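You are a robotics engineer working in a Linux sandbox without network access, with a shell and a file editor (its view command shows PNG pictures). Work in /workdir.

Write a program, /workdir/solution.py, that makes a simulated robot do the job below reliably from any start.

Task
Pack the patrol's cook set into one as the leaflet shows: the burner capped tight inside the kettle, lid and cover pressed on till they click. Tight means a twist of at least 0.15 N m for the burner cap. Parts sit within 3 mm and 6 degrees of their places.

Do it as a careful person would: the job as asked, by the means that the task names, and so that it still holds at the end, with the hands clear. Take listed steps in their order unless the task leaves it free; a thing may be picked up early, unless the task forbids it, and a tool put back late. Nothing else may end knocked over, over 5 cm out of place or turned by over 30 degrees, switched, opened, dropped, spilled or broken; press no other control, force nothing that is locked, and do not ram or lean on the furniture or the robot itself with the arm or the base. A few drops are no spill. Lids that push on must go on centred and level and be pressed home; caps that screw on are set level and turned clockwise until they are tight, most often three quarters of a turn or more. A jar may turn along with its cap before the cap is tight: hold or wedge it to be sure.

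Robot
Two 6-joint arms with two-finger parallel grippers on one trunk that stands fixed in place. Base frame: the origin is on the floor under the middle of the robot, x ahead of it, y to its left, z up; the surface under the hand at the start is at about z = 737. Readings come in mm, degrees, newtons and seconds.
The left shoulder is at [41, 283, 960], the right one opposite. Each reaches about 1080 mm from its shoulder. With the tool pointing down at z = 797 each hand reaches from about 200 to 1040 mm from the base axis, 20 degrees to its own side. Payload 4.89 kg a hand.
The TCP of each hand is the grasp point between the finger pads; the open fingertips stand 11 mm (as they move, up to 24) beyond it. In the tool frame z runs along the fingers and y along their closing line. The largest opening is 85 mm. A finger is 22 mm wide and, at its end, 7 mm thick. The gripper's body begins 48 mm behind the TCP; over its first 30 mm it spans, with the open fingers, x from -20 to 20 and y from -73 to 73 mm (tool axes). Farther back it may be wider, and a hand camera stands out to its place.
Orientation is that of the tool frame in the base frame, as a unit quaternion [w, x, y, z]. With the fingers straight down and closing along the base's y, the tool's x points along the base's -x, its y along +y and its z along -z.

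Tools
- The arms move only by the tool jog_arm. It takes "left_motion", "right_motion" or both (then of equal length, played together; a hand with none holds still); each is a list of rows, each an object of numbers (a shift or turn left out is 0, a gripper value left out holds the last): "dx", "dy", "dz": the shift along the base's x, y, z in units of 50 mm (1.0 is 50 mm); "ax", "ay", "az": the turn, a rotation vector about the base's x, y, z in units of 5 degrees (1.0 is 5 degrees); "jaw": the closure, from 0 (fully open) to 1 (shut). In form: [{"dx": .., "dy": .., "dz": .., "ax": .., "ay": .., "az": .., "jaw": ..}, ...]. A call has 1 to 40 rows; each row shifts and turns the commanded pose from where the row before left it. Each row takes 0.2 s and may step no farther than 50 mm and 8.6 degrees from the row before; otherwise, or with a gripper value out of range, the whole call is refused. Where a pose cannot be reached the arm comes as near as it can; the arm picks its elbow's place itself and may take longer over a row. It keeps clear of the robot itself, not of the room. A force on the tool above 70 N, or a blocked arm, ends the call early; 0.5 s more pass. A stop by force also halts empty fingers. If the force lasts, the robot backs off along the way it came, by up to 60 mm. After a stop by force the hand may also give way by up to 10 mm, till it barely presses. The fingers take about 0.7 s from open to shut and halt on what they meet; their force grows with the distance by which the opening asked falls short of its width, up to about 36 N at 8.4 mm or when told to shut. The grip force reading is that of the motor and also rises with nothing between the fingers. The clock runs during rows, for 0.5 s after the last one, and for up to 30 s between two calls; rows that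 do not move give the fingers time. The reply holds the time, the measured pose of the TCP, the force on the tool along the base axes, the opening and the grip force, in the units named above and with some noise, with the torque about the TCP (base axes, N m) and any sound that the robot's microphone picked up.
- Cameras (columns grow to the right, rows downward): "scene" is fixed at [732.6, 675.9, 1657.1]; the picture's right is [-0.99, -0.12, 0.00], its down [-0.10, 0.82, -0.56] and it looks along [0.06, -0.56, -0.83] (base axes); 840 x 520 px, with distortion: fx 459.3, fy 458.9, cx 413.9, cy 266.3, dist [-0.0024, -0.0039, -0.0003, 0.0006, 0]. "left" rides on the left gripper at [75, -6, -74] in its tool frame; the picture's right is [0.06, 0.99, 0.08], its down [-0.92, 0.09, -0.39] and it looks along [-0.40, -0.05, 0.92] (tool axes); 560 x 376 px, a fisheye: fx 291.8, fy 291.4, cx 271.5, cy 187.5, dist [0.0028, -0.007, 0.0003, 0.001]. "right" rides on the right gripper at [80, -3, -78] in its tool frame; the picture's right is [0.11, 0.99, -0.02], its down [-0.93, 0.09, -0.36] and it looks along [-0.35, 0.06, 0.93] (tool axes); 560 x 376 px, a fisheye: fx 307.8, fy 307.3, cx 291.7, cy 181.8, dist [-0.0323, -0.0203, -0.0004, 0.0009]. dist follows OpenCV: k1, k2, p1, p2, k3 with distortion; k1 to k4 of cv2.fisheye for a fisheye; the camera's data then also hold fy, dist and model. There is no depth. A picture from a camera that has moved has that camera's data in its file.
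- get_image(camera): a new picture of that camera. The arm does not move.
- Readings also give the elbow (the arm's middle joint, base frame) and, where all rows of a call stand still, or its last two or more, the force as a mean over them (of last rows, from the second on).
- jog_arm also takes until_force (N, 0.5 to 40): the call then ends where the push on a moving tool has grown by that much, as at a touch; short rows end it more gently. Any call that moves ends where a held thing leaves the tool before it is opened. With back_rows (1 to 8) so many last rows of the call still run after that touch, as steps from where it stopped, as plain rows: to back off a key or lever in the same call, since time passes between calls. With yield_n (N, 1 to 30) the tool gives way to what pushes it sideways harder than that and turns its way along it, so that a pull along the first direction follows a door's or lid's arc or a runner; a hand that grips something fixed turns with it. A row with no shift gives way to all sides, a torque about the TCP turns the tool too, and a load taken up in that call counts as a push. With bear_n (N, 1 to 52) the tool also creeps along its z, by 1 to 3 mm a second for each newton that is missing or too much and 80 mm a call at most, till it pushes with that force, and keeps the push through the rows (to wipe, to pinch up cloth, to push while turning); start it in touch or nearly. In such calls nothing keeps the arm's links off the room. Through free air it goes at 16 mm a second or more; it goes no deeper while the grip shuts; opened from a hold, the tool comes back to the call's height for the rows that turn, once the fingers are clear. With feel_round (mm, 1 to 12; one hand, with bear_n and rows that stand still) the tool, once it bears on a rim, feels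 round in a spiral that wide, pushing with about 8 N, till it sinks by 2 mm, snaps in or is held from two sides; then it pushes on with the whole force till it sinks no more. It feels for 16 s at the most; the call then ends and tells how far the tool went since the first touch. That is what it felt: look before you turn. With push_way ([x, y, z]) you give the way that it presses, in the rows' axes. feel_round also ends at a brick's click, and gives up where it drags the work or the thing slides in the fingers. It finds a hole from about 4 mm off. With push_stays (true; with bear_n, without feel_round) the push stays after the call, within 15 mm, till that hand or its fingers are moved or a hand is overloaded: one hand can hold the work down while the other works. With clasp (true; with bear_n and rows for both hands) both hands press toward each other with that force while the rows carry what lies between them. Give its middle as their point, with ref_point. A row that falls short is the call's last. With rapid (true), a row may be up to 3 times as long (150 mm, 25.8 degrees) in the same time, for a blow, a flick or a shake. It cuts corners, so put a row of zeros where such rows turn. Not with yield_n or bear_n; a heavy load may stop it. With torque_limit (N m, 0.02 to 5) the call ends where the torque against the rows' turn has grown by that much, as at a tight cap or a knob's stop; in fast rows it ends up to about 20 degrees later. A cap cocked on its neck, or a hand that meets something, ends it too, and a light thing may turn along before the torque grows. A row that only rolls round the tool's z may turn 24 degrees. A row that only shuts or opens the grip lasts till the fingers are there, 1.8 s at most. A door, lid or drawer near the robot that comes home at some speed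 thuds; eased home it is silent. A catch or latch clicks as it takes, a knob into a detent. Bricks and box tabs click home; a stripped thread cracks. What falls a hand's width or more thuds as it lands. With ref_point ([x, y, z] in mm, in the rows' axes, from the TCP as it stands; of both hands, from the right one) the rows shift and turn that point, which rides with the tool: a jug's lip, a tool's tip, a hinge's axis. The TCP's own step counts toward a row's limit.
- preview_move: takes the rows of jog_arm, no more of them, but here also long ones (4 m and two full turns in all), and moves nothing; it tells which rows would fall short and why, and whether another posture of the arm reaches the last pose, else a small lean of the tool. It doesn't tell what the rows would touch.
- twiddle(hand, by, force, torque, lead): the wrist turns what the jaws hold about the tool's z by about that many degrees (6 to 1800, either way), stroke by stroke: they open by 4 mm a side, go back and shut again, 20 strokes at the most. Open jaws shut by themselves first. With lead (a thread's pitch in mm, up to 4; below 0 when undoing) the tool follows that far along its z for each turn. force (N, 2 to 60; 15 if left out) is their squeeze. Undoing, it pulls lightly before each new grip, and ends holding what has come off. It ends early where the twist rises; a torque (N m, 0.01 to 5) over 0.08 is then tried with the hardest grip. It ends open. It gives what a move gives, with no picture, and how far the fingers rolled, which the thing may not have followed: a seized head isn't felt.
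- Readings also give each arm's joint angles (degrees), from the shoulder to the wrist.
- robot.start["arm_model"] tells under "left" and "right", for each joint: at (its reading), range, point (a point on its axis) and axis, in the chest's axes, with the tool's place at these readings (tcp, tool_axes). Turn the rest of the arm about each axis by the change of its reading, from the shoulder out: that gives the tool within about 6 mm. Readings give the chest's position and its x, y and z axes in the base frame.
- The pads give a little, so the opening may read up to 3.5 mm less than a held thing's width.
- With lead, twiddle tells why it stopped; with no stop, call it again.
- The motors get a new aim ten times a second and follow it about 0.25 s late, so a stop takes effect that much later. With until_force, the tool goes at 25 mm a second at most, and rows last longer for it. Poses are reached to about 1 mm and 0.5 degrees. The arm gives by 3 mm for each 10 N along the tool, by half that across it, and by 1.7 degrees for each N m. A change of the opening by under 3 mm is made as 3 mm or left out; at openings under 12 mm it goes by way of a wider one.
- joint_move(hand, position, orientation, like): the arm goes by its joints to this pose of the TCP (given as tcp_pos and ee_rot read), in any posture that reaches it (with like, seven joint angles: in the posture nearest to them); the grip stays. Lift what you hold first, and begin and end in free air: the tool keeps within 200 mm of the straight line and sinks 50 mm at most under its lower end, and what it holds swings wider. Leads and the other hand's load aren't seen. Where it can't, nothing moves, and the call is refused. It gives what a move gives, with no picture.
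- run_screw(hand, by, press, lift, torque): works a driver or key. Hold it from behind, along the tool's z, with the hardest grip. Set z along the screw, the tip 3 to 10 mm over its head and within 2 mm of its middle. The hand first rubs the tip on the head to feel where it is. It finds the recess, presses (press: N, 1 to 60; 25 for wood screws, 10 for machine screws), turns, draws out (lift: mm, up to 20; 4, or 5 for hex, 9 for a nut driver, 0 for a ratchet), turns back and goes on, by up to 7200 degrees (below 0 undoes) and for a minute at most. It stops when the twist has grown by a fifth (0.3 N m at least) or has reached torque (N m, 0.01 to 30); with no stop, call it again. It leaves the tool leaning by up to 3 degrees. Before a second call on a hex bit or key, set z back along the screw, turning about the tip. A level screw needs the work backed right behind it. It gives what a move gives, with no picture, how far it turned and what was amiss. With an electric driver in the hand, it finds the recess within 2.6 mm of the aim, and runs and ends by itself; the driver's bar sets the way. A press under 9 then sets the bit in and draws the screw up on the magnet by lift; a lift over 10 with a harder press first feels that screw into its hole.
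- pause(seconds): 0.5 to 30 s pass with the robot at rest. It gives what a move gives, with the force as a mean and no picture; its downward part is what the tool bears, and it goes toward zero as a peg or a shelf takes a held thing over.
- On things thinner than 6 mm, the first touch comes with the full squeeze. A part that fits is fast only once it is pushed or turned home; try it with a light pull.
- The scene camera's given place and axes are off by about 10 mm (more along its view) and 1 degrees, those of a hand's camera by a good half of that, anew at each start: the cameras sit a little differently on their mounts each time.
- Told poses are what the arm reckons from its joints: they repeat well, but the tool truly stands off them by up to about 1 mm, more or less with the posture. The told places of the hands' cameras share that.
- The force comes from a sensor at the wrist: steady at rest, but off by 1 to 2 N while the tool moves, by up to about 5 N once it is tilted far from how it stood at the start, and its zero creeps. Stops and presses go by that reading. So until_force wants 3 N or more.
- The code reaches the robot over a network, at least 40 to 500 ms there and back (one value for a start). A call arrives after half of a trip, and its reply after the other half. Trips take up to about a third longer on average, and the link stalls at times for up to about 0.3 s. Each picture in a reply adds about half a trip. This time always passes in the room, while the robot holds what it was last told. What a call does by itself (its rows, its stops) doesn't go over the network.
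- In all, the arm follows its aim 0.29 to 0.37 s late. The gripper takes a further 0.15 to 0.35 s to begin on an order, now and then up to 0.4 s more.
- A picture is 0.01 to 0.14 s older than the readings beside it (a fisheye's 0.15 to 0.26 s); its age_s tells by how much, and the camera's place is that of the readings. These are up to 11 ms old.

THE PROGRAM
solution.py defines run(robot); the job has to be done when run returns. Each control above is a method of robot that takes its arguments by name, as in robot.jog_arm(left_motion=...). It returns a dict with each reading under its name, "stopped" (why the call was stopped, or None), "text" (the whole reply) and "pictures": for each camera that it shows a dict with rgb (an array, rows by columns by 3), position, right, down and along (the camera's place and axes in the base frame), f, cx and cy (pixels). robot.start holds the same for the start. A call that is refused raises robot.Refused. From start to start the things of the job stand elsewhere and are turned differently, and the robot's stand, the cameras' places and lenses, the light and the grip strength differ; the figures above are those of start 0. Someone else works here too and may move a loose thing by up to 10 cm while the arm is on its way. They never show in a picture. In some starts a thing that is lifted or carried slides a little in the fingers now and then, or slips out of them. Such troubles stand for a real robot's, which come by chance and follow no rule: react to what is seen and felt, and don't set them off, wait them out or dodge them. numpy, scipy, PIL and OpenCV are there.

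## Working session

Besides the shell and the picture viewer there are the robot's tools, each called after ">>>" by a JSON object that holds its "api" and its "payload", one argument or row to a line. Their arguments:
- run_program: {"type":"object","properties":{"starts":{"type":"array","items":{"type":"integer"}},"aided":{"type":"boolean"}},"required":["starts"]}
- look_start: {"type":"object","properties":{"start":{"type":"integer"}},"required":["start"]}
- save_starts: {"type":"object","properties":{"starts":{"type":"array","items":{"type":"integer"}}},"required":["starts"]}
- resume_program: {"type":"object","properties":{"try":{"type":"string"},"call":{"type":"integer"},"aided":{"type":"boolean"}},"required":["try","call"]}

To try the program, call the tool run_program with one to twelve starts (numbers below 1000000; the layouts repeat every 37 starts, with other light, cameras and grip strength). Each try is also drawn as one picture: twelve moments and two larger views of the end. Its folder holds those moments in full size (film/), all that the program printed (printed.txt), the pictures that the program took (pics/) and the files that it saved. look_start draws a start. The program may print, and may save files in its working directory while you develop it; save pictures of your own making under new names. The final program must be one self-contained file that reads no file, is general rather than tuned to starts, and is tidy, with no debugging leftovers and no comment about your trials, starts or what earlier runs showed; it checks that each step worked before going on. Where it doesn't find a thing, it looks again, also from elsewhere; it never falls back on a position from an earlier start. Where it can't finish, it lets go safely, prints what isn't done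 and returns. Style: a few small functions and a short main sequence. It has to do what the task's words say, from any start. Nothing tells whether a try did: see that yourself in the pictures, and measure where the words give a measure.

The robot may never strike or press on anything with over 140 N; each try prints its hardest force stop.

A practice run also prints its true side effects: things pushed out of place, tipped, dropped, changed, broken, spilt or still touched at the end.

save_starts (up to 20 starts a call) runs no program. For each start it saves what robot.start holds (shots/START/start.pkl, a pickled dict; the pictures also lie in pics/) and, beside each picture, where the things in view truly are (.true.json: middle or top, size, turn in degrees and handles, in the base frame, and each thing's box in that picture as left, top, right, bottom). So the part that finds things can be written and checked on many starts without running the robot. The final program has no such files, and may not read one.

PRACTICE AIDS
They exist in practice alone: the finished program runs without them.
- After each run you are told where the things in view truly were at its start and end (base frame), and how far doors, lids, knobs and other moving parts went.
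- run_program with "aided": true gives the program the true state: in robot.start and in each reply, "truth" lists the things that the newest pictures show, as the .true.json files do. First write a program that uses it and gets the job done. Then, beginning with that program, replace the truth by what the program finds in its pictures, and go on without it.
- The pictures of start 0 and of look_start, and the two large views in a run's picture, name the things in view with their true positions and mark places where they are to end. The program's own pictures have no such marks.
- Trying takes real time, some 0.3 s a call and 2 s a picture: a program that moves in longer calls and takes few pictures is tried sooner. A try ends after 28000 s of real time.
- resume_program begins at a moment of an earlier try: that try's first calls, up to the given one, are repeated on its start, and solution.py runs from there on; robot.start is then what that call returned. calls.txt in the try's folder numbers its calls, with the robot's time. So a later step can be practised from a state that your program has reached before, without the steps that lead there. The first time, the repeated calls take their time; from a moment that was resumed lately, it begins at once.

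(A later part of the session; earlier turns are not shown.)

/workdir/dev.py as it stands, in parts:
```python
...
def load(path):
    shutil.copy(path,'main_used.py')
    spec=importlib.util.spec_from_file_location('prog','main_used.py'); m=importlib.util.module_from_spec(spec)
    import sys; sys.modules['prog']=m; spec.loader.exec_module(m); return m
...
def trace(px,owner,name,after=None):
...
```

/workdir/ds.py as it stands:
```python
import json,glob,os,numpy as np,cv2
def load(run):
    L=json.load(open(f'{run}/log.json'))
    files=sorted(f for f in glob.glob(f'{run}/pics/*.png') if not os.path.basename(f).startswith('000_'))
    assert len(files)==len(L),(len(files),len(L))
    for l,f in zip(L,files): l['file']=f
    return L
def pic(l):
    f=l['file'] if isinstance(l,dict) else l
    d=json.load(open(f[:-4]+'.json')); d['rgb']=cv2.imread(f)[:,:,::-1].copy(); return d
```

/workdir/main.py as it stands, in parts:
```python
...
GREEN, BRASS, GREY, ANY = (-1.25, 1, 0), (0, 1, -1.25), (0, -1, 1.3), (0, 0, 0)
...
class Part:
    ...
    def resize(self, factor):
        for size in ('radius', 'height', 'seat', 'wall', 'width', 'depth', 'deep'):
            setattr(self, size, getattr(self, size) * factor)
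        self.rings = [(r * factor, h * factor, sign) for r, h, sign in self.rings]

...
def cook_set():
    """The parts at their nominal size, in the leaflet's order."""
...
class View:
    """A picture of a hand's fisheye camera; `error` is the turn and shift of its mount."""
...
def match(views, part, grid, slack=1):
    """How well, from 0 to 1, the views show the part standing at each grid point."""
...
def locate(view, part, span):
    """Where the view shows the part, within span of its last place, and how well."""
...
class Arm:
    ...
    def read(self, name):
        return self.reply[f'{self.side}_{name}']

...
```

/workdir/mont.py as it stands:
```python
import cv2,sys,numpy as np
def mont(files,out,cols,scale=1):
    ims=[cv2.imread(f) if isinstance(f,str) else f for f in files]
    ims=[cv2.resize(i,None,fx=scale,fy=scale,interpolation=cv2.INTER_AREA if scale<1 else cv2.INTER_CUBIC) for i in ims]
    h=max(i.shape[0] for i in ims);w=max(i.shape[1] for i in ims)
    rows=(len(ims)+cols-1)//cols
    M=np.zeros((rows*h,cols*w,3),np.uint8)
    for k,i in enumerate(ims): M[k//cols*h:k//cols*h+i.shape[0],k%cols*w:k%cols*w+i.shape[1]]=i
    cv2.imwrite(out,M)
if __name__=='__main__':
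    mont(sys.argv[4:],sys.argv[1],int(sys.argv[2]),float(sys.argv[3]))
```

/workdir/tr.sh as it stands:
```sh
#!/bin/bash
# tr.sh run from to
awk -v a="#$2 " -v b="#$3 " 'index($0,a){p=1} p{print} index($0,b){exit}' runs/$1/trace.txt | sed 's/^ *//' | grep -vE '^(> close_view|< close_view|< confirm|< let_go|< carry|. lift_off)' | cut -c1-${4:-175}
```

```bash
cd /workdir && cat > hist.py <<'E'
import sys,json,numpy as np,re
d=sys.argv[1]; L=json.load(open(f'runs/{d}/log.json')); N=['stand','large billy','medium billy','small billy','kettle','burner','flame ring','cap','simmer ring','lid','cover']
ref=None;last=None
for l in L:
    if not l['ctx'] or not re.match('pack|centre',l['ctx'][0]): continue
    T=l['truth']
    if ref is None: ref=np.array(T['stand']['centre'][:2])
    row=' '.join(f"{n[:2]}({T[n]['centre'][0]-ref[0]:.0f},{T[n]['centre'][1]-ref[1]:.0f})"+(f"t{T[n]['tilt']}" if T[n]['tilt'] else '') for n in N if n in T and np.hypot(*(T[n]['centre'][:2]-ref))<30)
    if row!=last: print(l['call'],l['side'][0],'/'.join(re.sub(r'\(.*?<(\w+).*',r':\1',c).split('(')[0] for c in l['ctx'] if not re.match('persist|close_view',c)).ljust(58),row)
    last=row
E
python3 hist.py 018_start113; python3 hist.py 018_start114;python3 hist.py 018_start115
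```

```text
70 r pack:large/confirm:stand                                   st(0,0)
79 r pack:large/transfer:large/lower:large/seen_slide:large     st(0,0) la(0,-1)t1
86 r pack:large/confirm:large                                   st(0,0) la(0,0)
101 r pack:medium/transfer:medium/lower:medium/seen_slide:medium st(0,0) la(0,0) me(2,1)
108 r pack:medium/confirm:medium                                 st(0,0) la(0,0) me(1,1)
117 r centre:medium/nudge:medium/grip:medium/seen_slide:medium   st(0,0) la(0,0) me(2,1)
124 r centre:medium/confirm:stand                                st(0,0) la(0,0) me(1,0)
138 l pack:small/transfer:small/lower:small/seen_slide:small     st(0,0) la(0,0) me(1,0) sm(1,2)t4
145 l pack:small/confirm:small                                   st(0,0) la(0,0) me(1,0) sm(2,1)
161 r pack:kettle/transfer:kettle/lower:kettle/seen_slide:kettle st(0,0) la(0,0) me(1,0) sm(2,1) ke(2,0)
177 r centre:kettle/nudge:kettle/grip:kettle/seen_slide:kettle   st(0,0) la(0,0) me(1,0) sm(2,1) ke(3,0)
184 r centre:kettle/confirm:stand                                st(0,0) la(0,0) me(1,0) sm(2,1) ke(1,0)
211 r pack:burner/transfer:burner/lower:burner/seen_slide:burner st(0,0) la(0,0) me(1,0) sm(2,1) ke(1,0) bu(1,0)
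218 r pack:burner/confirm:burner                                 st(0,0) la(0,0) me(1,0) sm(2,1) ke(1,1) bu(1,0)
248 l pack:flame/transfer:flame/lower:flame/seen_slide:flame     st(0,0) la(0,0) me(1,0) sm(2,1) ke(1,1) bu(1,0) fl(0,1)
255 l pack:flame/confirm:flame                                   st(0,0) la(0,0) me(1,0) sm(2,1) ke(1,0) bu(1,0) fl(1,1)
266 l pack:cap/transfer:cap/lower:cap/seen_slide:cap             st(0,0) la(0,0) me(1,0) sm(2,1) ke(1,0) bu(1,0) fl(1,1) ca(1,0)
273 l pack:cap/screw_tight:cap/lay_fingers_on:cap/confirm:cap    st(0,0) la(0,0) me(1,0) sm(3,1) ke(2,0) bu(1,0) fl(1,-1) ca(1,0)
281 l pack:cap/screw_tight:cap/lay_fingers_on:cap/confirm:cap    st(0,0) la(0,0) me(1,0) sm(2,1) ke(1,0) bu(0,0) fl(0,-1) ca(0,0)
289 l pack:cap/screw_tight:cap/lay_fingers_on:cap/confirm:cap    st(0,0) la(0,0) me(1,0) sm(2,1) ke(1,1) bu(0,0) fl(0,0) ca(0,0)
297 l pack:cap/screw_tight:cap/lay_fingers_on:cap/confirm:cap    st(0,0) la(0,0) me(1,0) sm(2,0) ke(1,-1) bu(0,-2) fl(0,-3) ca(0,-2)
305 l centre:kettle/confirm:stand                                st(0,0) la(0,0) me(1,0) sm(3,0) ke(2,-2) bu(1,-3) fl(1,-3) ca(1,-3)
312 l centre:kettle/nudge:kettle/grip:kettle/seen_slide:kettle   st(0,0) la(0,0) me(1,0) sm(3,0) ke(2,0) bu(1,-2) fl(1,-2) ca(1,-2)
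319 l centre:kettle/confirm:stand                                st(0,0) la(0,0) me(1,0) sm(3,0) ke(1,2) bu(0,1) fl(1,0) ca(0,1)
326 l centre:kettle/nudge:kettle/grip:kettle/seen_slide:kettle   st(0,0) la(0,0) me(1,0) sm(3,0) ke(2,3) bu(1,1) fl(2,1) ca(1,1)
333 l centre:kettle/confirm:stand                                st(0,0) la(0,0) me(1,0) sm(3,0) ke(1,1) bu(0,-1) fl(0,-1) ca(0,-1)
351 r pack:simmer/transfer:simmer/lower:simmer/seen_slide:simmer st(0,0) la(0,0) me(1,0) sm(3,0) ke(1,1) bu(0,-1) fl(0,-1) ca(0,-1) si(0,0)
358 r pack:simmer/tap_home:simmer/lay_fingers_on:simmer/confirm:simmer st(0,0) la(0,0) me(1,0) sm(3,0) ke(1,0) bu(1,-2) fl(1,-2) ca(1,-2) si(1,-1)
365 l pack:lid/confirm:kettle                                    st(0,0) la(0,0) me(1,0) sm(4,0) ke(2,0) bu(1,-1) fl(1,-2) ca(1,-1) si(1,-1)
374 l pack:lid/transfer:lid/lower:lid/seen_slide:lid             st(0,0) la(0,0) me(1,0) sm(4,0) ke(2,0) bu(1,-1) fl(1,-2) ca(1,-1) si(1,-1) li(1,0)t4
381 l pack:lid/press_home:lid/lay_fingers_on:lid/confirm:lid     st(0,0) la(0,0) me(1,0) sm(4,0) ke(1,-1) bu(1,-2) fl(1,-2) ca(1,-2) si(1,-2) li(1,-1)
397 l centre:lid/nudge:lid/grip:lid/seen_slide:lid               st(0,0) la(0,0) me(1,0) sm(4,0) ke(2,-1) bu(1,-2) fl(1,-2) ca(1,-2) si(1,-1) li(2,-1)
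404 l centre:lid/confirm:stand                                   st(0,0) la(0,0) me(1,0) sm(4,0) ke(1,0) bu(0,-1) fl(1,-1) ca(0,-1) si(1,0) li(1,0)
417 l pack:cover/transfer:cover/lower:cover/seen_slide:cover     st(0,0) la(0,0) me(1,0) sm(4,0) ke(1,0) bu(0,-1) fl(1,-1) ca(0,-1) si(1,0) li(1,0) co(1,0)
424 l pack:cover/press_home:cover/lay_fingers_on:cover/confirm:cover st(1,0) la(0,0) me(1,0) sm(4,0) ke(1,0) bu(0,-1) fl(1,-1) ca(0,-1) si(1,0) li(1,0) co(1,0)
70 r pack:large/confirm:stand                                   st(0,0)
121 r pack:large/transfer:large/lower:large/seen_slide:large     st(0,0) la(-2,-3)t5
128 r pack:large/confirm:large                                   st(0,0) la(-1,-1)
143 r pack:medium/transfer:medium/lower:medium/seen_slide:medium st(0,0) la(-1,-1) me(0,-1)
150 r pack:medium/confirm:medium                                 st(0,0) la(-1,-1) me(1,0)
165 r pack:small/transfer:small/lower:small/seen_slide:small     st(0,0) la(-1,-1) me(1,0) sm(0,-1)
172 r pack:small/confirm:small                                   st(0,0) la(-1,-1) me(1,0) sm(0,-2)
188 r centre:small/confirm:stand                                 st(0,0) la(-1,-1) me(1,0) sm(0,-1)
202 l pack:kettle/transfer:kettle/lower:kettle/seen_slide:kettle st(0,0) la(-1,-1) me(1,0) sm(0,-1) ke(0,-2)
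218 l centre:kettle/nudge:kettle/grip:kettle/seen_slide:kettle   st(0,0) la(-1,-1) me(1,0) sm(0,-1) ke(0,-3)
225 l centre:kettle/confirm:stand                                st(0,0) la(-1,-1) me(1,0) sm(0,-1) ke(1,-1)
238 l pack:burner/transfer:burner/lower:burner/seen_slide:burner st(0,0) la(-1,-1) me(1,0) sm(0,-1) ke(1,-1) bu(2,-2)
254 l centre:burner/nudge:burner/grip:burner/seen_slide:burner   st(0,0) la(-1,-1) me(1,0) sm(0,-1) ke(1,-1) bu(2,-1)
261 l centre:burner/confirm:stand                                st(0,0) la(-1,-1) me(1,0) sm(0,-1) ke(1,-1) bu(0,0)
274 l pack:flame/transfer:flame/lower:flame/seen_slide:flame     st(0,0) la(-1,-1) me(1,0) sm(0,-1) ke(1,-1) bu(0,0) fl(0,0)
293 r pack:cap/transfer:cap/lower:cap/seen_slide:cap             st(0,0) la(-1,-1) me(1,0) sm(0,-1) ke(1,-1) bu(0,0) fl(0,0) ca(1,0)
300 r pack:cap/screw_tight:cap/lay_fingers_on:cap/confirm:cap    st(0,0) la(-1,-1) me(1,0) sm(0,-1) ke(1,-1) bu(0,0) fl(1,0) ca(0,0)
308 r pack:cap/screw_tight:cap/lay_fingers_on:cap/confirm:cap    st(0,0) la(-1,-1) me(1,0) sm(0,-2) ke(1,-2) bu(1,-2) fl(1,-2) ca(1,-2)
316 r pack:cap/screw_tight:cap/lay_fingers_on:cap/confirm:cap    st(0,0) la(-1,-1) me(1,-1) sm(0,-2) ke(1,-2) bu(1,-3) fl(1,-3) ca(1,-3)
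324 r pack:cap/screw_tight:cap/lay_fingers_on:cap/confirm:cap    st(0,0) la(-1,-1) me(1,0) sm(1,-2) ke(2,-1) bu(4,-1) fl(4,-1) ca(4,-1)
332 r centre:kettle/confirm:stand                                st(0,0) la(-1,-1) me(2,0) sm(2,-2) ke(4,-2) bu(4,0) fl(4,0) ca(4,0)
339 r centre:kettle/nudge:kettle/grip:kettle/seen_slide:kettle   st(0,0) la(-1,-1) me(2,0) sm(2,-2) ke(4,-3) bu(5,-2) fl(4,-2) ca(5,-2)
346 r centre:kettle/confirm:stand                                st(0,0) la(-1,-1) me(2,0) sm(2,-2) ke(1,-2) bu(2,-1) fl(1,0) ca(2,-1)
353 r centre:kettle/nudge:kettle/grip:kettle/seen_slide:kettle   st(0,0) la(-1,-1) me(2,0) sm(2,-2) ke(0,-2) bu(2,-1) fl(1,0) ca(2,-1)
360 r centre:kettle/confirm:stand                                st(0,0) la(-1,-1) me(2,0) sm(1,-2) ke(0,0) bu(1,1) fl(1,2) ca(1,1)
378 r centre:cap/confirm:stand                                   st(0,0) la(-1,-1) me(2,0) sm(1,-2) ke(0,0) bu(1,-1) fl(1,0) ca(1,-1)
392 l pack:simmer/transfer:simmer/lower:simmer/seen_slide:simmer st(0,0) la(-1,-1) me(2,0) sm(1,-2) ke(0,0) bu(1,-1) fl(1,0) ca(1,-1) si(0,-1)
399 l pack:simmer/tap_home:simmer/lay_fingers_on:simmer/confirm:simmer st(0,0) la(-1,-1) me(2,0) sm(1,-2) ke(-1,0) bu(1,-1) fl(1,0) ca(1,-1) si(1,-1)
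414 l pack:lid/transfer:lid/lower:lid/seen_slide:lid             st(0,0) la(-1,-1) me(2,0) sm(1,-2) ke(-1,0) bu(1,-1) fl(1,0) ca(1,-1) si(1,-1) li(-1,0)
421 l pack:lid/press_home:lid/lay_fingers_on:lid/confirm:lid     st(0,0) la(-1,-1) me(2,0) sm(1,-2) ke(-1,-1) bu(1,-1) fl(1,-1) ca(1,-1) si(1,-1) li(-1,-1)
430 l centre:lid/confirm:stand                                   st(0,0) la(-1,-1) me(2,0) sm(1,-2) ke(-1,-1) bu(1,-1) fl(0,-1) ca(1,-1) si(1,-1) li(-1,-1)
444 l centre:lid/confirm:stand                                   st(0,0) la(-1,-1) me(2,0) sm(1,-2) ke(0,0) bu(2,0) fl(2,0) ca(2,0) si(2,-1) li(0,0)
457 l pack:cover/transfer:cover/lower:cover/seen_slide:cover     st(0,0) la(-1,-1) me(2,0) sm(1,-2) ke(0,0) bu(2,0) fl(2,0) ca(2,0) si(2,-1) li(0,0) co(0,-1)
464 l pack:cover/press_home:cover/lay_fingers_on:cover/confirm:cover st(0,-1) la(0,-2) me(2,-1) sm(1,-2) ke(1,-1) bu(2,-1) fl(2,0) ca(2,-1) si(2,-1) li(1,-1) co(0,-1)
70 r pack:large/confirm:stand                                   st(0,0)
79 r pack:large/transfer:large/lower:large/seen_slide:large     st(0,0) la(-2,0)t1
86 r pack:large/confirm:large                                   st(0,0) la(0,1)
143 r pack:medium/transfer:medium/lower:medium/seen_slide:medium st(0,0) la(0,1) me(-1,1)t1
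150 r pack:medium/confirm:medium                                 st(0,0) la(0,1) me(-1,1)
166 l pack:small/transfer:small/lower:small/seen_slide:small     st(0,0) la(0,1) me(-1,1) sm(0,1)
188 l pack:kettle/transfer:kettle/lower:kettle/seen_slide:kettle st(0,0) la(0,1) me(-1,1) sm(0,1) ke(-1,0)t1
195 l pack:kettle/confirm:kettle                                 st(0,0) la(0,1) me(-1,1) sm(0,1) ke(1,1)
211 l centre:kettle/confirm:stand                                st(0,0) la(0,1) me(-1,1) sm(0,1) ke(-1,1)
224 l pack:burner/transfer:burner/lower:burner/seen_slide:burner st(0,0) la(0,1) me(-1,1) sm(0,1) ke(-1,1) bu(-1,2)
231 l pack:burner/confirm:burner                                 st(0,0) la(0,1) me(-1,1) sm(0,0) ke(-1,1) bu(-1,2)
240 l centre:burner/nudge:burner/grip:burner/seen_slide:burner   st(0,0) la(0,1) me(-1,1) sm(0,1) ke(-1,1) bu(-1,3)
247 l centre:burner/confirm:stand                                st(0,0) la(0,1) me(0,1) sm(0,0) ke(-1,1) bu(0,2)
307 l pack:flame/transfer:flame/lower:flame/seen_slide:flame     st(0,0) la(0,1) me(0,1) sm(0,0) ke(-1,1) bu(0,2) fl(0,3)
314 l pack:flame/confirm:flame                                   st(0,0) la(0,1) me(0,1) sm(0,0) ke(-1,1) bu(0,2) fl(1,3)
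326 r pack:cap/transfer:cap/lower:cap/seen_slide:cap             st(0,0) la(0,1) me(0,1) sm(0,0) ke(-1,1) bu(0,2) fl(1,3) ca(-2,0)
339 r pack:cap/screw_tight:cap/lay_fingers_on:cap/confirm:cap    st(0,0) la(0,1) me(0,1) sm(0,1) ke(0,1) bu(-1,1) fl(-1,0) ca(-1,1)
347 r pack:cap/screw_tight:cap/lay_fingers_on:cap/confirm:cap    st(0,0) la(-1,1) me(-1,1) sm(0,0) ke(-1,1) bu(-1,0) fl(-2,0) ca(-1,0)
355 r pack:cap/screw_tight:cap/lay_fingers_on:cap/confirm:cap    st(0,0) la(0,1) me(0,1) sm(0,1) ke(0,2) bu(-1,2) fl(-2,1) ca(-1,2)
363 r centre:kettle/confirm:stand                                st(0,0) la(0,1) me(0,1) sm(1,1) ke(0,2) bu(0,2) fl(0,1) ca(0,2)
381 r centre:cap/confirm:stand                                   st(0,0) la(0,1) me(0,1) sm(1,1) ke(0,2) bu(0,0) fl(-1,-1) ca(0,0)
395 l pack:simmer/transfer:simmer/lower:simmer/seen_slide:simmer st(0,0) la(0,1) me(0,1) sm(1,1) ke(0,2) bu(0,0) fl(-1,-1) ca(0,0) si(0,0)
402 l pack:simmer/tap_home:simmer/lay_fingers_on:simmer/confirm:simmer st(0,0) la(0,1) me(0,1) sm(1,1) ke(0,0) bu(0,-1) fl(-1,-2) ca(0,-1) si(0,-1)
417 l pack:lid/transfer:lid/lower:lid/seen_slide:lid             st(0,0) la(0,1) me(0,1) sm(1,1) ke(0,0) bu(0,-1) fl(-1,-2) ca(0,-1) si(0,-1) li(-1,1)
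424 l pack:lid/press_home:lid/lay_fingers_on:lid/confirm:lid     st(0,0) la(0,1) me(0,1) sm(1,1) ke(0,0) bu(0,-1) fl(-1,-2) ca(0,-1) si(0,-1) li(0,0)
445 r pack:cover/transfer:cover/lower:cover/seen_slide:cover     st(0,0) la(0,1) me(0,1) sm(1,1) ke(0,0) bu(0,-1) fl(-1,-2) ca(0,-1) si(0,-1) li(0,0) co(0,-1)
454 r pack:cover/confirm:stand                                   st(0,0) la(0,1) me(0,1) sm(1,1) ke(0,0) bu(0,-1) fl(-1,-2) ca(0,-1) si(0,-1) li(0,0)
496 r pack:cover/transfer:cover/lower:cover/seen_slide:cover     st(0,0) la(0,1) me(0,1) sm(1,1) ke(0,0) bu(0,-1) fl(-1,-2) ca(0,-1) si(0,-1) li(0,0) co(0,2)
503 r pack:cover/press_home:cover/lay_fingers_on:cover/confirm:cover st(0,1) la(0,1) me(0,1) sm(1,1) ke(0,0) bu(1,-1) fl(0,-2) ca(1,-1) si(1,-1) li(0,0) co(0,1)
```

```bash
cd /workdir && ./tr.sh 018_start114 298 332 150 | grep -v -E 'confirm|picture|> locate|> lay'; ./tr.sh 018_start113 288 305 150 | grep -v -E 'confirm|picture|> locate|> lay'
```

```text
#298 620.8s R 4 [0, 0, 0, 0, 0, 0] [40.0]  -> [749.8, 16.6, 830.8] F [0.3, 0.5, -0.4] Tz -0.02 gap 39.6  
< transfer  
> screw_tight(right, <cap [750.3, 16.7, 786.5]>)
#299 623.2s R 8 [75.0, 6.5, 25.9, -1.1, 4.3, -20.0] [85.0]  -> [825.3, 23.1, 857.0] F [0.4, 0.5, 0.3] Tz 0.02 gap 85.1  
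< locate [[750.32, 16.68],0.42] ERR [0.3, -0.3] tilt 0 z [788.0, 808.0]
#301 630.3s R 27 [-74.5, -6.5, -15.5, 2.7, 0.1, 179.4] [24.0]  -> [751.5, 16.6, 841.9] F [0.5, 0.8, 0.3] Tz 0.01 gap 24.4  
#302 632.6s R 11 [-0.3, 0.0, -21.1, -0.1, 0.1, 0.0]  {'until_force': 3.5} -> [751.8, 16.5, 831.4] F [0.0, 0.6, 1.4] Tz 0.02 gap 24.4 STOP stopped in r
< lay_fingers_on 1.87 
#303 634.6s R 6 [-1.6, -0.7, -11.9, 0.0, 0.0, 0.0]   -> [751.2, 16.3, 830.4] F [0.7, 0.2, 20.3] Tz 0.02 gap 24.8  
#304 644.1s R 40 [0.0, 0.0, -1.8, -0.0, -0.0, -319.0]  {'torque_limit': 0.07} -> [752.0, 16.2, 828.9] F [1.6, 0.2, 18.1] Tz 0.02 gap 23.1  
#305 645.9s R 5 [1.4, 0.6, 10.5, 0.0, 0.0, 0.0]   -> [751.6, 16.0, 829.7] F [0.0, 0.7, 0.8] Tz 0.0 gap 22.1  
#306 646.9s R 5 [0.0, 0.0, 8.0, 0.0, 0.0, 0.0]   -> [751.8, 16.0, 836.7] F [0.1, 0.9, -0.3] Tz -0.01 gap 25.1 STOP stopped in row 3 (right hand): the 
#307 651.7s R 20 [70.3, -18.5, 20.0, 3.4, 0.8, 119.8] [85.0]  -> [822.5, -3.1, 856.0] F [0.7, 0.9, 0.7] Tz 0.02 gap 85.1  
< locate [[750.88, 15.0],0.33] ERR [-0.1, -0.0] tilt 0 z [786.0, 806.0]
#309 659.4s R 30 [-71.3, 17.6, -15.0, 2.5, -0.3, 199.3] [24.0]  -> [752.0, 14.9, 841.7] F [0.4, 0.9, 0.4] Tz 0.01 gap 23.8  
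#310 661.9s R 11 [-0.3, 0.0, -21.0, 0.0, 0.1, 0.0]  {'until_force': 3.5} -> [752.2, 15.0, 829.6] F [0.1, 0.9, 0.9] Tz 0.01 gap 24.1 STOP stopped in ro
< lay_fingers_on 0.07 
#311 663.9s R 6 [-1.6, -0.7, -12.2, 0.0, 0.0, 0.0]   -> [751.8, 15.1, 828.7] F [0.3, 0.8, 21.3] Tz 0.01 gap 24.1  
#312 673.8s R 40 [0.0, 0.0, -1.8, 0.0, 0.0, -319.0]  {'torque_limit': 0.07} -> [752.2, 14.4, 827.1] F [1.8, 0.3, 18.3] Tz 0.03 gap 24.1  
#313 675.6s R 5 [1.4, 0.6, 10.6, 0.0, 0.0, 0.0]   -> [752.1, 14.6, 827.9] F [0.3, 0.4, 1.7] Tz 0.01 gap 23.8  
#314 677.4s R 5 [0.0, 0.0, 8.0, 0.0, 0.0, 0.0]   -> [752.2, 14.5, 835.4] F [0.4, 0.9, 0.0] Tz -0.01 gap 23.8  
#315 682.5s R 22 [73.2, 6.6, 22.5, 2.9, 1.3, 139.5] [85.0]  -> [825.2, 22.0, 857.7] F [0.4, 0.8, 0.2] Tz 0.01 gap 84.8  
< locate [[750.94, 13.69],0.35] ERR [-0.1, -0.3] tilt 0 z [784.0, 804.0]
#317 689.5s R 27 [-74.3, -7.9, -15.7, 2.7, 0.1, 179.4] [24.0]  -> [752.1, 15.0, 842.7] F [0.4, 0.8, 0.1] Tz 0.02 gap 23.8  
#318 692.2s R 11 [-0.3, -0.3, -21.3, 0.0, -0.1, 0.0]  {'until_force': 3.5} -> [752.5, 14.9, 828.0] F [0.2, 0.6, 1.6] Tz 0.01 gap 23.8 STOP stopped in 
< lay_fingers_on -1.53 
#319 693.9s R 5 [-1.6, -0.7, -11.8, 0.0, 0.0, 0.0]   -> [751.8, 14.7, 827.2] F [0.5, 0.7, 19.0] Tz 0.01 gap 24.1  
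#320 700.6s R 40 [0.0, 0.0, -1.8, -0.0, 0.0, -319.0]  {'torque_limit': 0.07} -> [751.7, 14.9, 827.0] F [0.3, 1.2, 0.5] Tz -0.01 gap 23.8 STOP stopped 
#321 702.0s R 3 [0.0, 0.0, 0.3, 0.0, 0.0, 0.0]   -> [751.9, 14.9, 827.0] F [-0.1, 0.7, 1.8] Tz 0.0 gap 23.8  
#322 703.7s R 5 [0.0, 0.0, 8.0, 0.0, 0.0, 0.0]   -> [751.7, 14.9, 834.4] F [0.2, 0.6, -0.1] Tz -0.01 gap 23.8  
#323 705.9s R 7 [73.8, 5.1, 22.3, 0.3, 4.3, 16.4] [85.0]  -> [826.0, 20.4, 856.3] F [0.1, 0.9, -0.2] Tz 0.02 gap 85.1  
< locate [[753.43, 15.58],0.38] ERR [-0.6, -0.4] tilt 0 z [783.0, 803.0]
#325 710.0s R 12 [-72.2, -4.5, -15.5, 2.1, -3.3, 59.6] [24.0]  -> [754.0, 15.2, 841.7] F [0.3, 0.9, 0.8] Tz 0.01 gap 24.4  
#326 712.7s R 11 [-0.1, 0.1, -21.0, 0.0, 0.0, -0.0]  {'until_force': 3.5} -> [754.2, 15.2, 827.0] F [0.1, 0.6, 1.4] Tz 0.01 gap 24.4 STOP stopped in r
< lay_fingers_on -2.53 
#327 715.9s R 9 [-3.6, -1.5, -27.0, 0.0, 0.0, 0.0]   -> [753.5, 16.0, 824.8] F [-3.4, 0.3, 46.8] Tz -0.01 gap 24.1  
#328 719.5s R 20 [0.0, 0.0, -0.4, 0.0, 0.0, -79.0]  {'torque_limit': 0.21} -> [754.4, 16.2, 826.2] F [-1.1, 0.2, 5.6] Tz -0.02 gap 22.1 STOP stopped i
#329 721.5s R 3 [0.4, 0.2, 3.2, 0.0, 0.0, 0.0]   -> [754.3, 16.1, 827.1] F [0.3, 0.7, 0.3] Tz -0.02 gap 24.8  
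#330 723.3s R 5 [0.0, 0.0, 8.0, 0.0, 0.0, 0.0]   -> [754.6, 16.0, 834.8] F [0.3, 0.5, -0.4] Tz -0.01 gap 24.8  
< screw_tight  
< persist  
< pack  STACK large[-0.4, -1.1] medium[1.0, 0.2] small[0.2, 0.4] kettle[0.8, -0.9] burner[-0.1, -0.8] flame[-0.0, -0.6] cap[3.0, -1.9]
TRUE  large[-1.0, -1.0] medium[1.0, 0.0] small[1.0, -2.0] kettle[2.0, -1.0] burner[4.0, -1.0] flame[4.0, -1.0] cap[4.0, -1.0]
> centre(<kettle [751.2, 16.6, 761.8]>, <stand [750.4, 17.4, 746.3]>)
> persist(<kettle [751.2, 16.6, 761.8]>)
> choose_grasp(<kettle [751.2, 16.6, 761.8]>, 8.05, 0)
< choose_grasp Grasp(right,<kettle [751.2, 16.6, 761.8]>,8.05,0,-1,0) 
#331 727.3s R 16 [47.4, -34.6, 84.5, 0.1, 12.3, -77.3] [85.0]  -> [802.6, -18.7, 919.4] F [0.5, 0.9, 0.8] Tz 0.02 gap 85.1  
#288 587.7s L 32 [74.7, 34.9, 28.1, 0.0, 0.1, 219.5] [85.0]  -> [770.8, -105.5, 851.0] F [0.3, -0.1, -0.6] Tz -0.02 gap 85.1  
< locate [[695.42, -139.6],0.40] ERR [-0.6, 0.4] tilt 0 z [773.0, 792.0]
#290 592.6s L 17 [-75.0, -34.8, -20.7, 0.0, 0.0, 99.5] [24.0]  -> [694.9, -141.1, 830.1] F [0.5, -0.5, -0.3] Tz -0.01 gap 24.0  
#291 595.3s L 11 [0.1, 0.4, -21.1, 0.0, 0.0, 0.0]  {'until_force': 3.5} -> [695.2, -141.4, 815.9] F [0.4, -0.4, 0.6] Tz 0.01 gap 24.0 STOP stopped in 
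< lay_fingers_on -1.84 
#292 597.1s L 6 [-1.5, 1.0, -12.4, 0.0, 0.0, 0.0]   -> [695.1, -141.2, 814.9] F [0.3, -0.9, 20.3] Tz 0.0 gap 24.0  
#293 603.9s L 40 [0.0, 0.0, -1.8, -0.0, 0.0, -319.0]  {'torque_limit': 0.07} -> [695.8, -141.0, 814.5] F [0.2, -0.1, 2.2] Tz -0.03 gap 24.0 STOP stopp
#294 605.2s L 3 [0.2, -0.1, 1.3, 0.0, 0.0, 0.0]   -> [695.8, -141.1, 814.6] F [0.6, -0.3, 0.5] Tz -0.02 gap 24.0  
#295 606.8s L 5 [0.0, 0.0, 8.0, 0.0, 0.0, 0.0]   -> [696.9, -141.0, 822.6] F [0.4, -0.3, -0.6] Tz -0.03 gap 24.0  
#296 611.1s L 18 [74.0, 36.7, 27.0, -0.2, 0.4, 104.2] [85.0]  -> [770.4, -105.3, 849.7] F [-0.1, -0.5, -0.1] Tz -0.02 gap 84.8  
< locate [[695.0, -141.91],0.39] ERR [-1.0, 0.1] tilt 0 z [772.0, 791.0]
#298 614.0s L 7 [-75.2, -37.3, -20.4, -0.0, 0.1, -20.6] [24.0]  -> [694.9, -142.3, 829.7] F [0.2, -0.5, 0.2] Tz -0.01 gap 23.7  
#299 616.5s L 11 [0.0, 0.1, -21.0, -0.0, 0.1, 0.0]  {'until_force': 3.5} -> [695.0, -142.5, 814.6] F [0.2, -0.2, 0.9] Tz 0.0 gap 23.7 STOP stopped in 
< lay_fingers_on -3.14 
#300 619.0s L 9 [-3.3, 2.1, -27.3, 0.0, 0.0, 0.0]   -> [694.8, -142.1, 812.7] F [0.5, 0.6, 44.8] Tz 0.0 gap 24.3  
#301 621.0s L 20 [0.0, 0.0, -0.4, 0.0, 0.0, -79.0]  {'torque_limit': 0.21} -> [695.8, -142.7, 814.3] F [0.0, -0.4, 6.5] Tz 0.03 gap 23.7 STOP stopped 
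#302 622.2s L 3 [0.5, -0.3, 3.8, 0.0, 0.0, 0.0]   -> [695.7, -142.9, 815.7] F [-0.3, -0.3, -0.2] Tz -0.01 gap 23.7  
#303 623.9s L 5 [0.0, 0.0, 8.0, 0.0, 0.0, 0.0]   -> [695.9, -142.7, 824.3] F [-0.1, -0.4, -0.5] Tz -0.01 gap 23.7  
< screw_tight  
< persist  
< pack  STACK large[-0.2, -0.1] medium[0.8, -0.3] small[1.5, 0.6] kettle[0.5, 0.7] burner[-0.5, -0.1] flame[-0.8, 0.4] cap[-2.0, -2.5]
TRUE  large[0.0, 0.0] medium[1.0, 0.0] small[2.0, 0.0] kettle[1.0, -1.0] burner[0.0, -2.0] flame[0.0, -3.0] cap[0.0, -2.0]
> centre(<kettle [697.5, -138.7, 751.2]>, <stand [697.0, -139.4, 736.1]>)
> persist(<kettle [697.5, -138.7, 751.2]>)
> choose_grasp(<kettle [697.5, -138.7, 751.2]>, 7.84, 0)
< choose_grasp Grasp(left,<kettle [697.5, -138.7, 751.2]>,7.84,0,1,0) 
#304 626.9s L 12 [52.1, 54.9, 83.8, -2.5, 7.4, 52.8] [85.0]  -> [748.0, -88.0, 908.3] F [0.4, -0.7, 0.0] Tz -0.02 gap 85.1  
```

```bash
cd /workdir && cat > t_mid.py <<'E'
import collections,sys,re
from ds import *
from main import *
from mont import mont
np.set_printoptions(precision=2,suppress=True,linewidth=200)
E=collections.defaultdict(list);ims=[]
for d in sorted(glob.glob('runs/018*')):
    for l in load(d):
        if not l['ctx'] or not re.match(r'close_view\(\w+, <stand',l['ctx'][-1]): continue
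        c=l['cal']
        if c['feet']['kettle'][2]<c['z']+1: continue
        v=View(pic(l),np.array(c['err'])); ims.append(cv2.imread(l['file'])[:270,140:420])
        for p in cook_set()[1:5]:
            p.rings=p.rims; p.tint=ANY; p.resize(c['scale']); p.foot=np.r_[l['truth'][p.name]['centre'][:2],c['z']+p.seat]
            x,s=locate(v,p,5); E[p.name].append([np.hypot(*(x-p.foot[:2])),s])
for k,e in E.items(): e=np.array(e); print(k,e[:,0].round(1),e[:,1])
mont(ims[::4][:6],'v/a.png',3,1.8)
E
python3 t_mid.py
```

```text
large billy [0.7 0.7 0.7 0.2 0.3 0.2 0.2 0.3 0.2 0.2 0.8 0.9 1.  0.9 1.3 1.1 1.2 1.2 1.3 1.4 1.3 1.2 0.7 0.7 0.5 0.4 0.5 0.6 0.5 0.6 0.9 0.7 0.4 0.5 0.6] [0.5  0.51 0.49 0.45 0.45 0.43 0.46 0.45 0.44 0.44 0.63 0.61 0.63 0.63 0.59 0.57 0.59 0.6  0.6  0.56 0.56 0.54 0.49 0.48 0.5  0.47 0.5  0.51 0.5  0.49 0.47 0.53 0.5  0.5  0.51]
medium billy [2.6 3.3 2.7 3.4 3.8 3.5 3.6 0.7 0.5 0.5 2.3 2.4 2.7 2.6 0.7 0.8 0.5 0.7 0.7 1.  1.4 1.5 3.2 3.1 3.2 3.4 4.3 4.4 4.1 3.1 4.5 4.3 4.2 4.3 3.3] [0.48 0.45 0.46 0.44 0.46 0.45 0.45 0.47 0.48 0.49 0.54 0.54 0.54 0.53 0.54 0.53 0.53 0.52 0.53 0.49 0.51 0.54 0.48 0.47 0.47 0.47 0.45 0.47 0.46 0.49 0.46 0.47 0.47 0.44 0.44]
small billy [0.5 0.4 0.8 0.6 0.9 0.7 0.7 1.  0.7 0.7 0.3 0.4 0.5 0.4 0.8 0.3 0.8 1.  1.  1.6 1.5 1.3 1.  0.7 1.4 1.5 0.4 0.6 0.3 0.6 0.9 0.6 0.6 0.6 0.5] [0.72 0.73 0.73 0.74 0.72 0.72 0.73 0.73 0.72 0.72 0.73 0.74 0.74 0.75 0.73 0.73 0.72 0.73 0.72 0.72 0.72 0.72 0.74 0.73 0.73 0.72 0.72 0.7  0.73 0.74 0.73 0.71 0.73 0.73 0.73]
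kettle [0.8 0.5 0.7 1.1 0.6 0.4 0.5 0.4 0.8 0.8 0.7 0.5 0.7 0.7 0.7 0.3 0.5 0.2 0.2 1.2 1.2 1.1 0.6 1.3 1.1 1.3 0.6 0.7 0.3 1.  0.6 0.5 0.5 0.3 0.3] [0.77 0.75 0.76 0.76 0.75 0.76 0.77 0.36 0.36 0.36 0.76 0.77 0.78 0.79 0.77 0.77 0.78 0.78 0.78 0.37 0.37 0.37 0.78 0.78 0.79 0.79 0.78 0.77 0.78 0.36 0.39 0.38 0.38 0.77 0.77]
```

View /workdir/v/a.png

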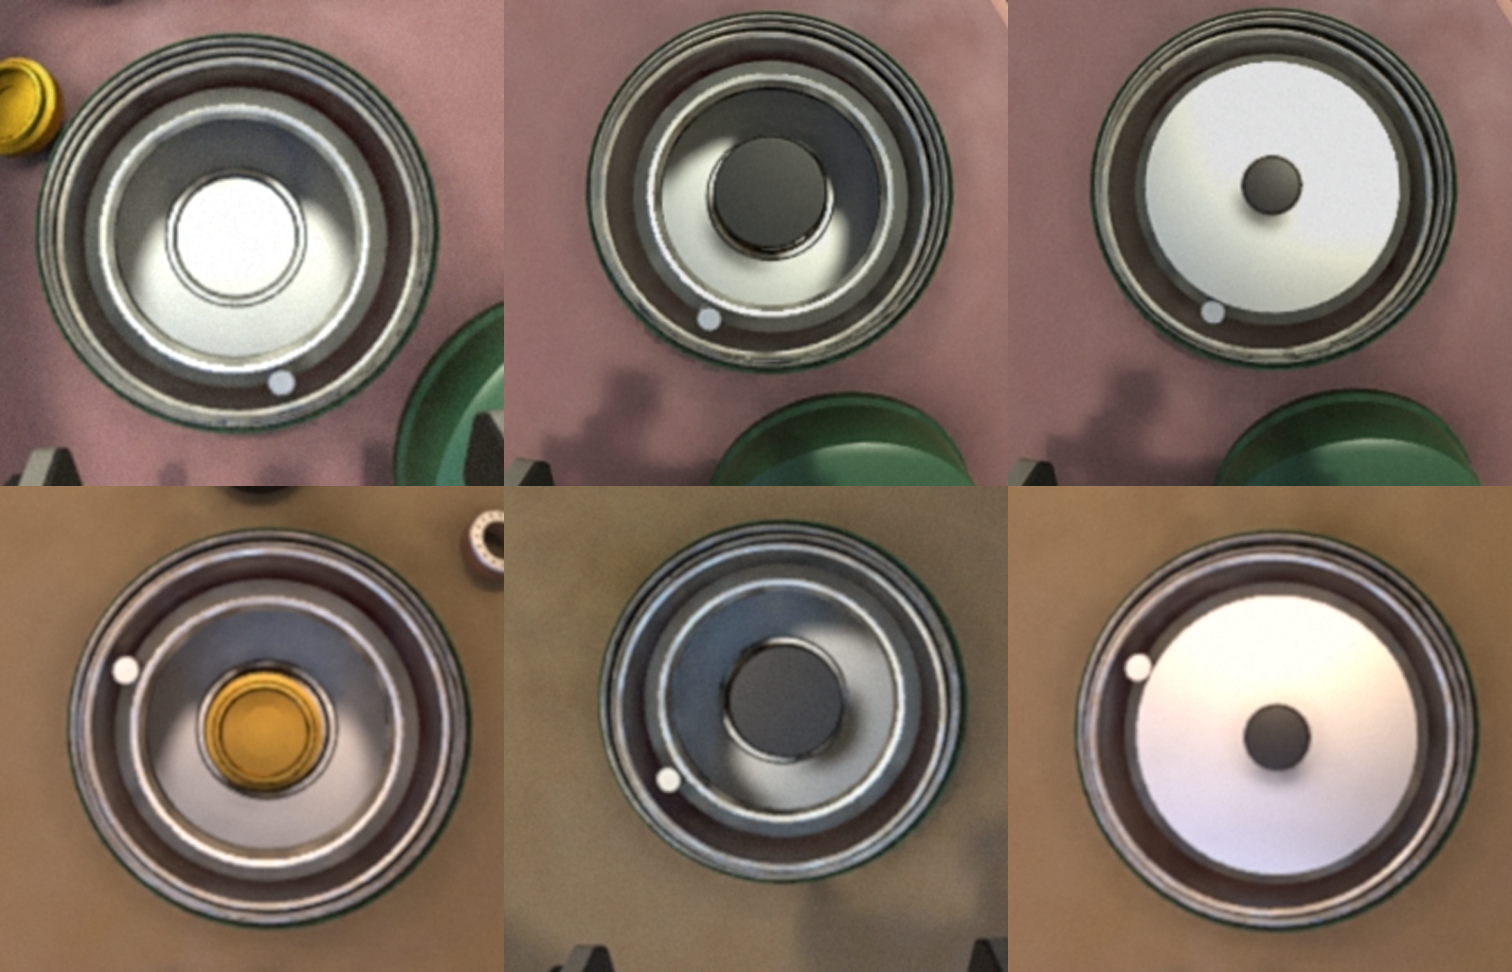

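```bash
cd /workdir && cat > t_wall.py <<'E'
import sys,re,glob,json,collections,numpy as np
from scipy.spatial.transform import Rotation as R
np.set_printoptions(precision=2,suppress=True,linewidth=200)
E=collections.defaultdict(list)
for d in sorted(sum((glob.glob(f'runs/{a}*') for a in sys.argv[1:]),[])):
    T=open(d+'/trace.txt').read().split('\n'); M={m['call']:m for m in json.load(open(d+'/moves.json'))}
    sc=float(re.findall(r'scale ([\d.]+)','\n'.join(T))[-1]); cur=None
    for i,l in enumerate(T):
        m=re.search(r'> (transfer|nudge)\(Grasp\((\w+),<([a-z ]+) \[.*?\]>,[\d.]+,(-?\d+),(-?\d),(\d+)\), (\[.*?\])',l)
        if m: cur=m; hand=None
        if cur and '<!' in l: cur=None
        if cur and '> let_go' in l and hand is None: hand=M[int(re.search(r'#(\d+)',T[i+1])[1])]
        if cur and hand and '> locate(<'+cur[3] in l:
            side=[x for x in T[:i] if 'picture' in x][-1].split()[-1]
            if side==cur[2] and cur[6]=='0':
                p=np.array(eval(re.search(r'locate \[(\[.*?\])',T[i+1])[1])); r=R.from_quat(np.roll(hand['rot'],-1))
                rel=r.inv().apply(np.r_[p-hand['tcp'][:2],-18]); tg=p-np.array(eval(cur[7]))[:2]
                E[cur[3],cur[1]].append([rel[0],-rel[1]*int(cur[5])/sc,np.hypot(*tg)])
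            cur=None
for k in sorted(E):
    e=np.array(E[k]); print(str(k).ljust(30),len(e),'mean',e.mean(0),'std',e.std(0),'max off %.1f'%e[:,2].max(), e[:,1] if len(e)<7 else '')
E
python3 t_wall.py 018
```

```text
('burner', 'nudge')            2 mean [0.25 0.22 0.86] std [0.06 0.34 0.47] max off 1.3 [-0.12  0.56]
('burner', 'transfer')         4 mean [0.31 0.02 0.81] std [0.41 0.36 0.32] max off 1.1 [-0.28 -0.31  0.58  0.09]
('cap', 'nudge')               2 mean [0.21 0.21 0.41] std [0.27 0.16 0.17] max off 0.6 [0.37 0.05]
('cap', 'transfer')            3 mean [ 0.11 -0.44  0.61] std [0.5  0.35 0.46] max off 1.1 [-0.89 -0.42 -0.03]
('cover', 'transfer')          3 mean [ 0.38 -0.36  0.52] std [0.11 0.13 0.17] max off 0.7 [-0.48 -0.43 -0.18]
('flame ring', 'transfer')     4 mean [0.1  0.17 0.62] std [0.31 0.2  0.38] max off 1.2 [ 0.4  -0.15  0.19  0.23]
('kettle', 'nudge')            7 mean [-0.33 44.75  1.09] std [0.47 0.41 0.53] max off 1.9 
('kettle', 'transfer')         4 mean [-0.16 45.16  0.89] std [0.38 0.25 0.38] max off 1.5 [45.06 44.82 45.5  45.27]
('large billy', 'transfer')    4 mean [ 0.19 75.03  0.55] std [0.42 0.23 0.25] max off 0.8 [75.1  74.66 75.09 75.28]
('lid', 'nudge')               2 mean [-0.33  0.54  0.64] std [0.12 0.13 0.04] max off 0.7 [0.67 0.42]
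('lid', 'transfer')            3 mean [0.33 0.44 0.54] std [0.37 0.36 0.27] max off 0.9 [ 0.77 -0.06  0.62]
('medium billy', 'nudge')      2 mean [-0.76 68.97  0.81] std [0.31 0.29 0.1 ] max off 0.9 [69.26 68.67]
('medium billy', 'transfer')   4 mean [-0.38 68.8   1.04] std [0.41 0.54 0.21] max off 1.3 [69.43 68.04 69.17 68.55]
('simmer ring', 'transfer')    3 mean [-0.37 -0.38  0.71] std [0.43 0.09 0.21] max off 1.0 [-0.45 -0.45 -0.25]
('small billy', 'nudge')       2 mean [-0.06 62.99  0.96] std [0.3  0.35 0.56] max off 1.5 [62.64 63.33]
('small billy', 'transfer')    4 mean [-0.32 63.04  1.21] std [0.52 0.14 0.2 ] max off 1.5 [63.07 62.85 62.99 63.24]
('stand', 'transfer')          2 mean [ 0.31 80.69  0.76] std [0.09 0.38 0.03] max off 0.8 [81.07 80.31]
```

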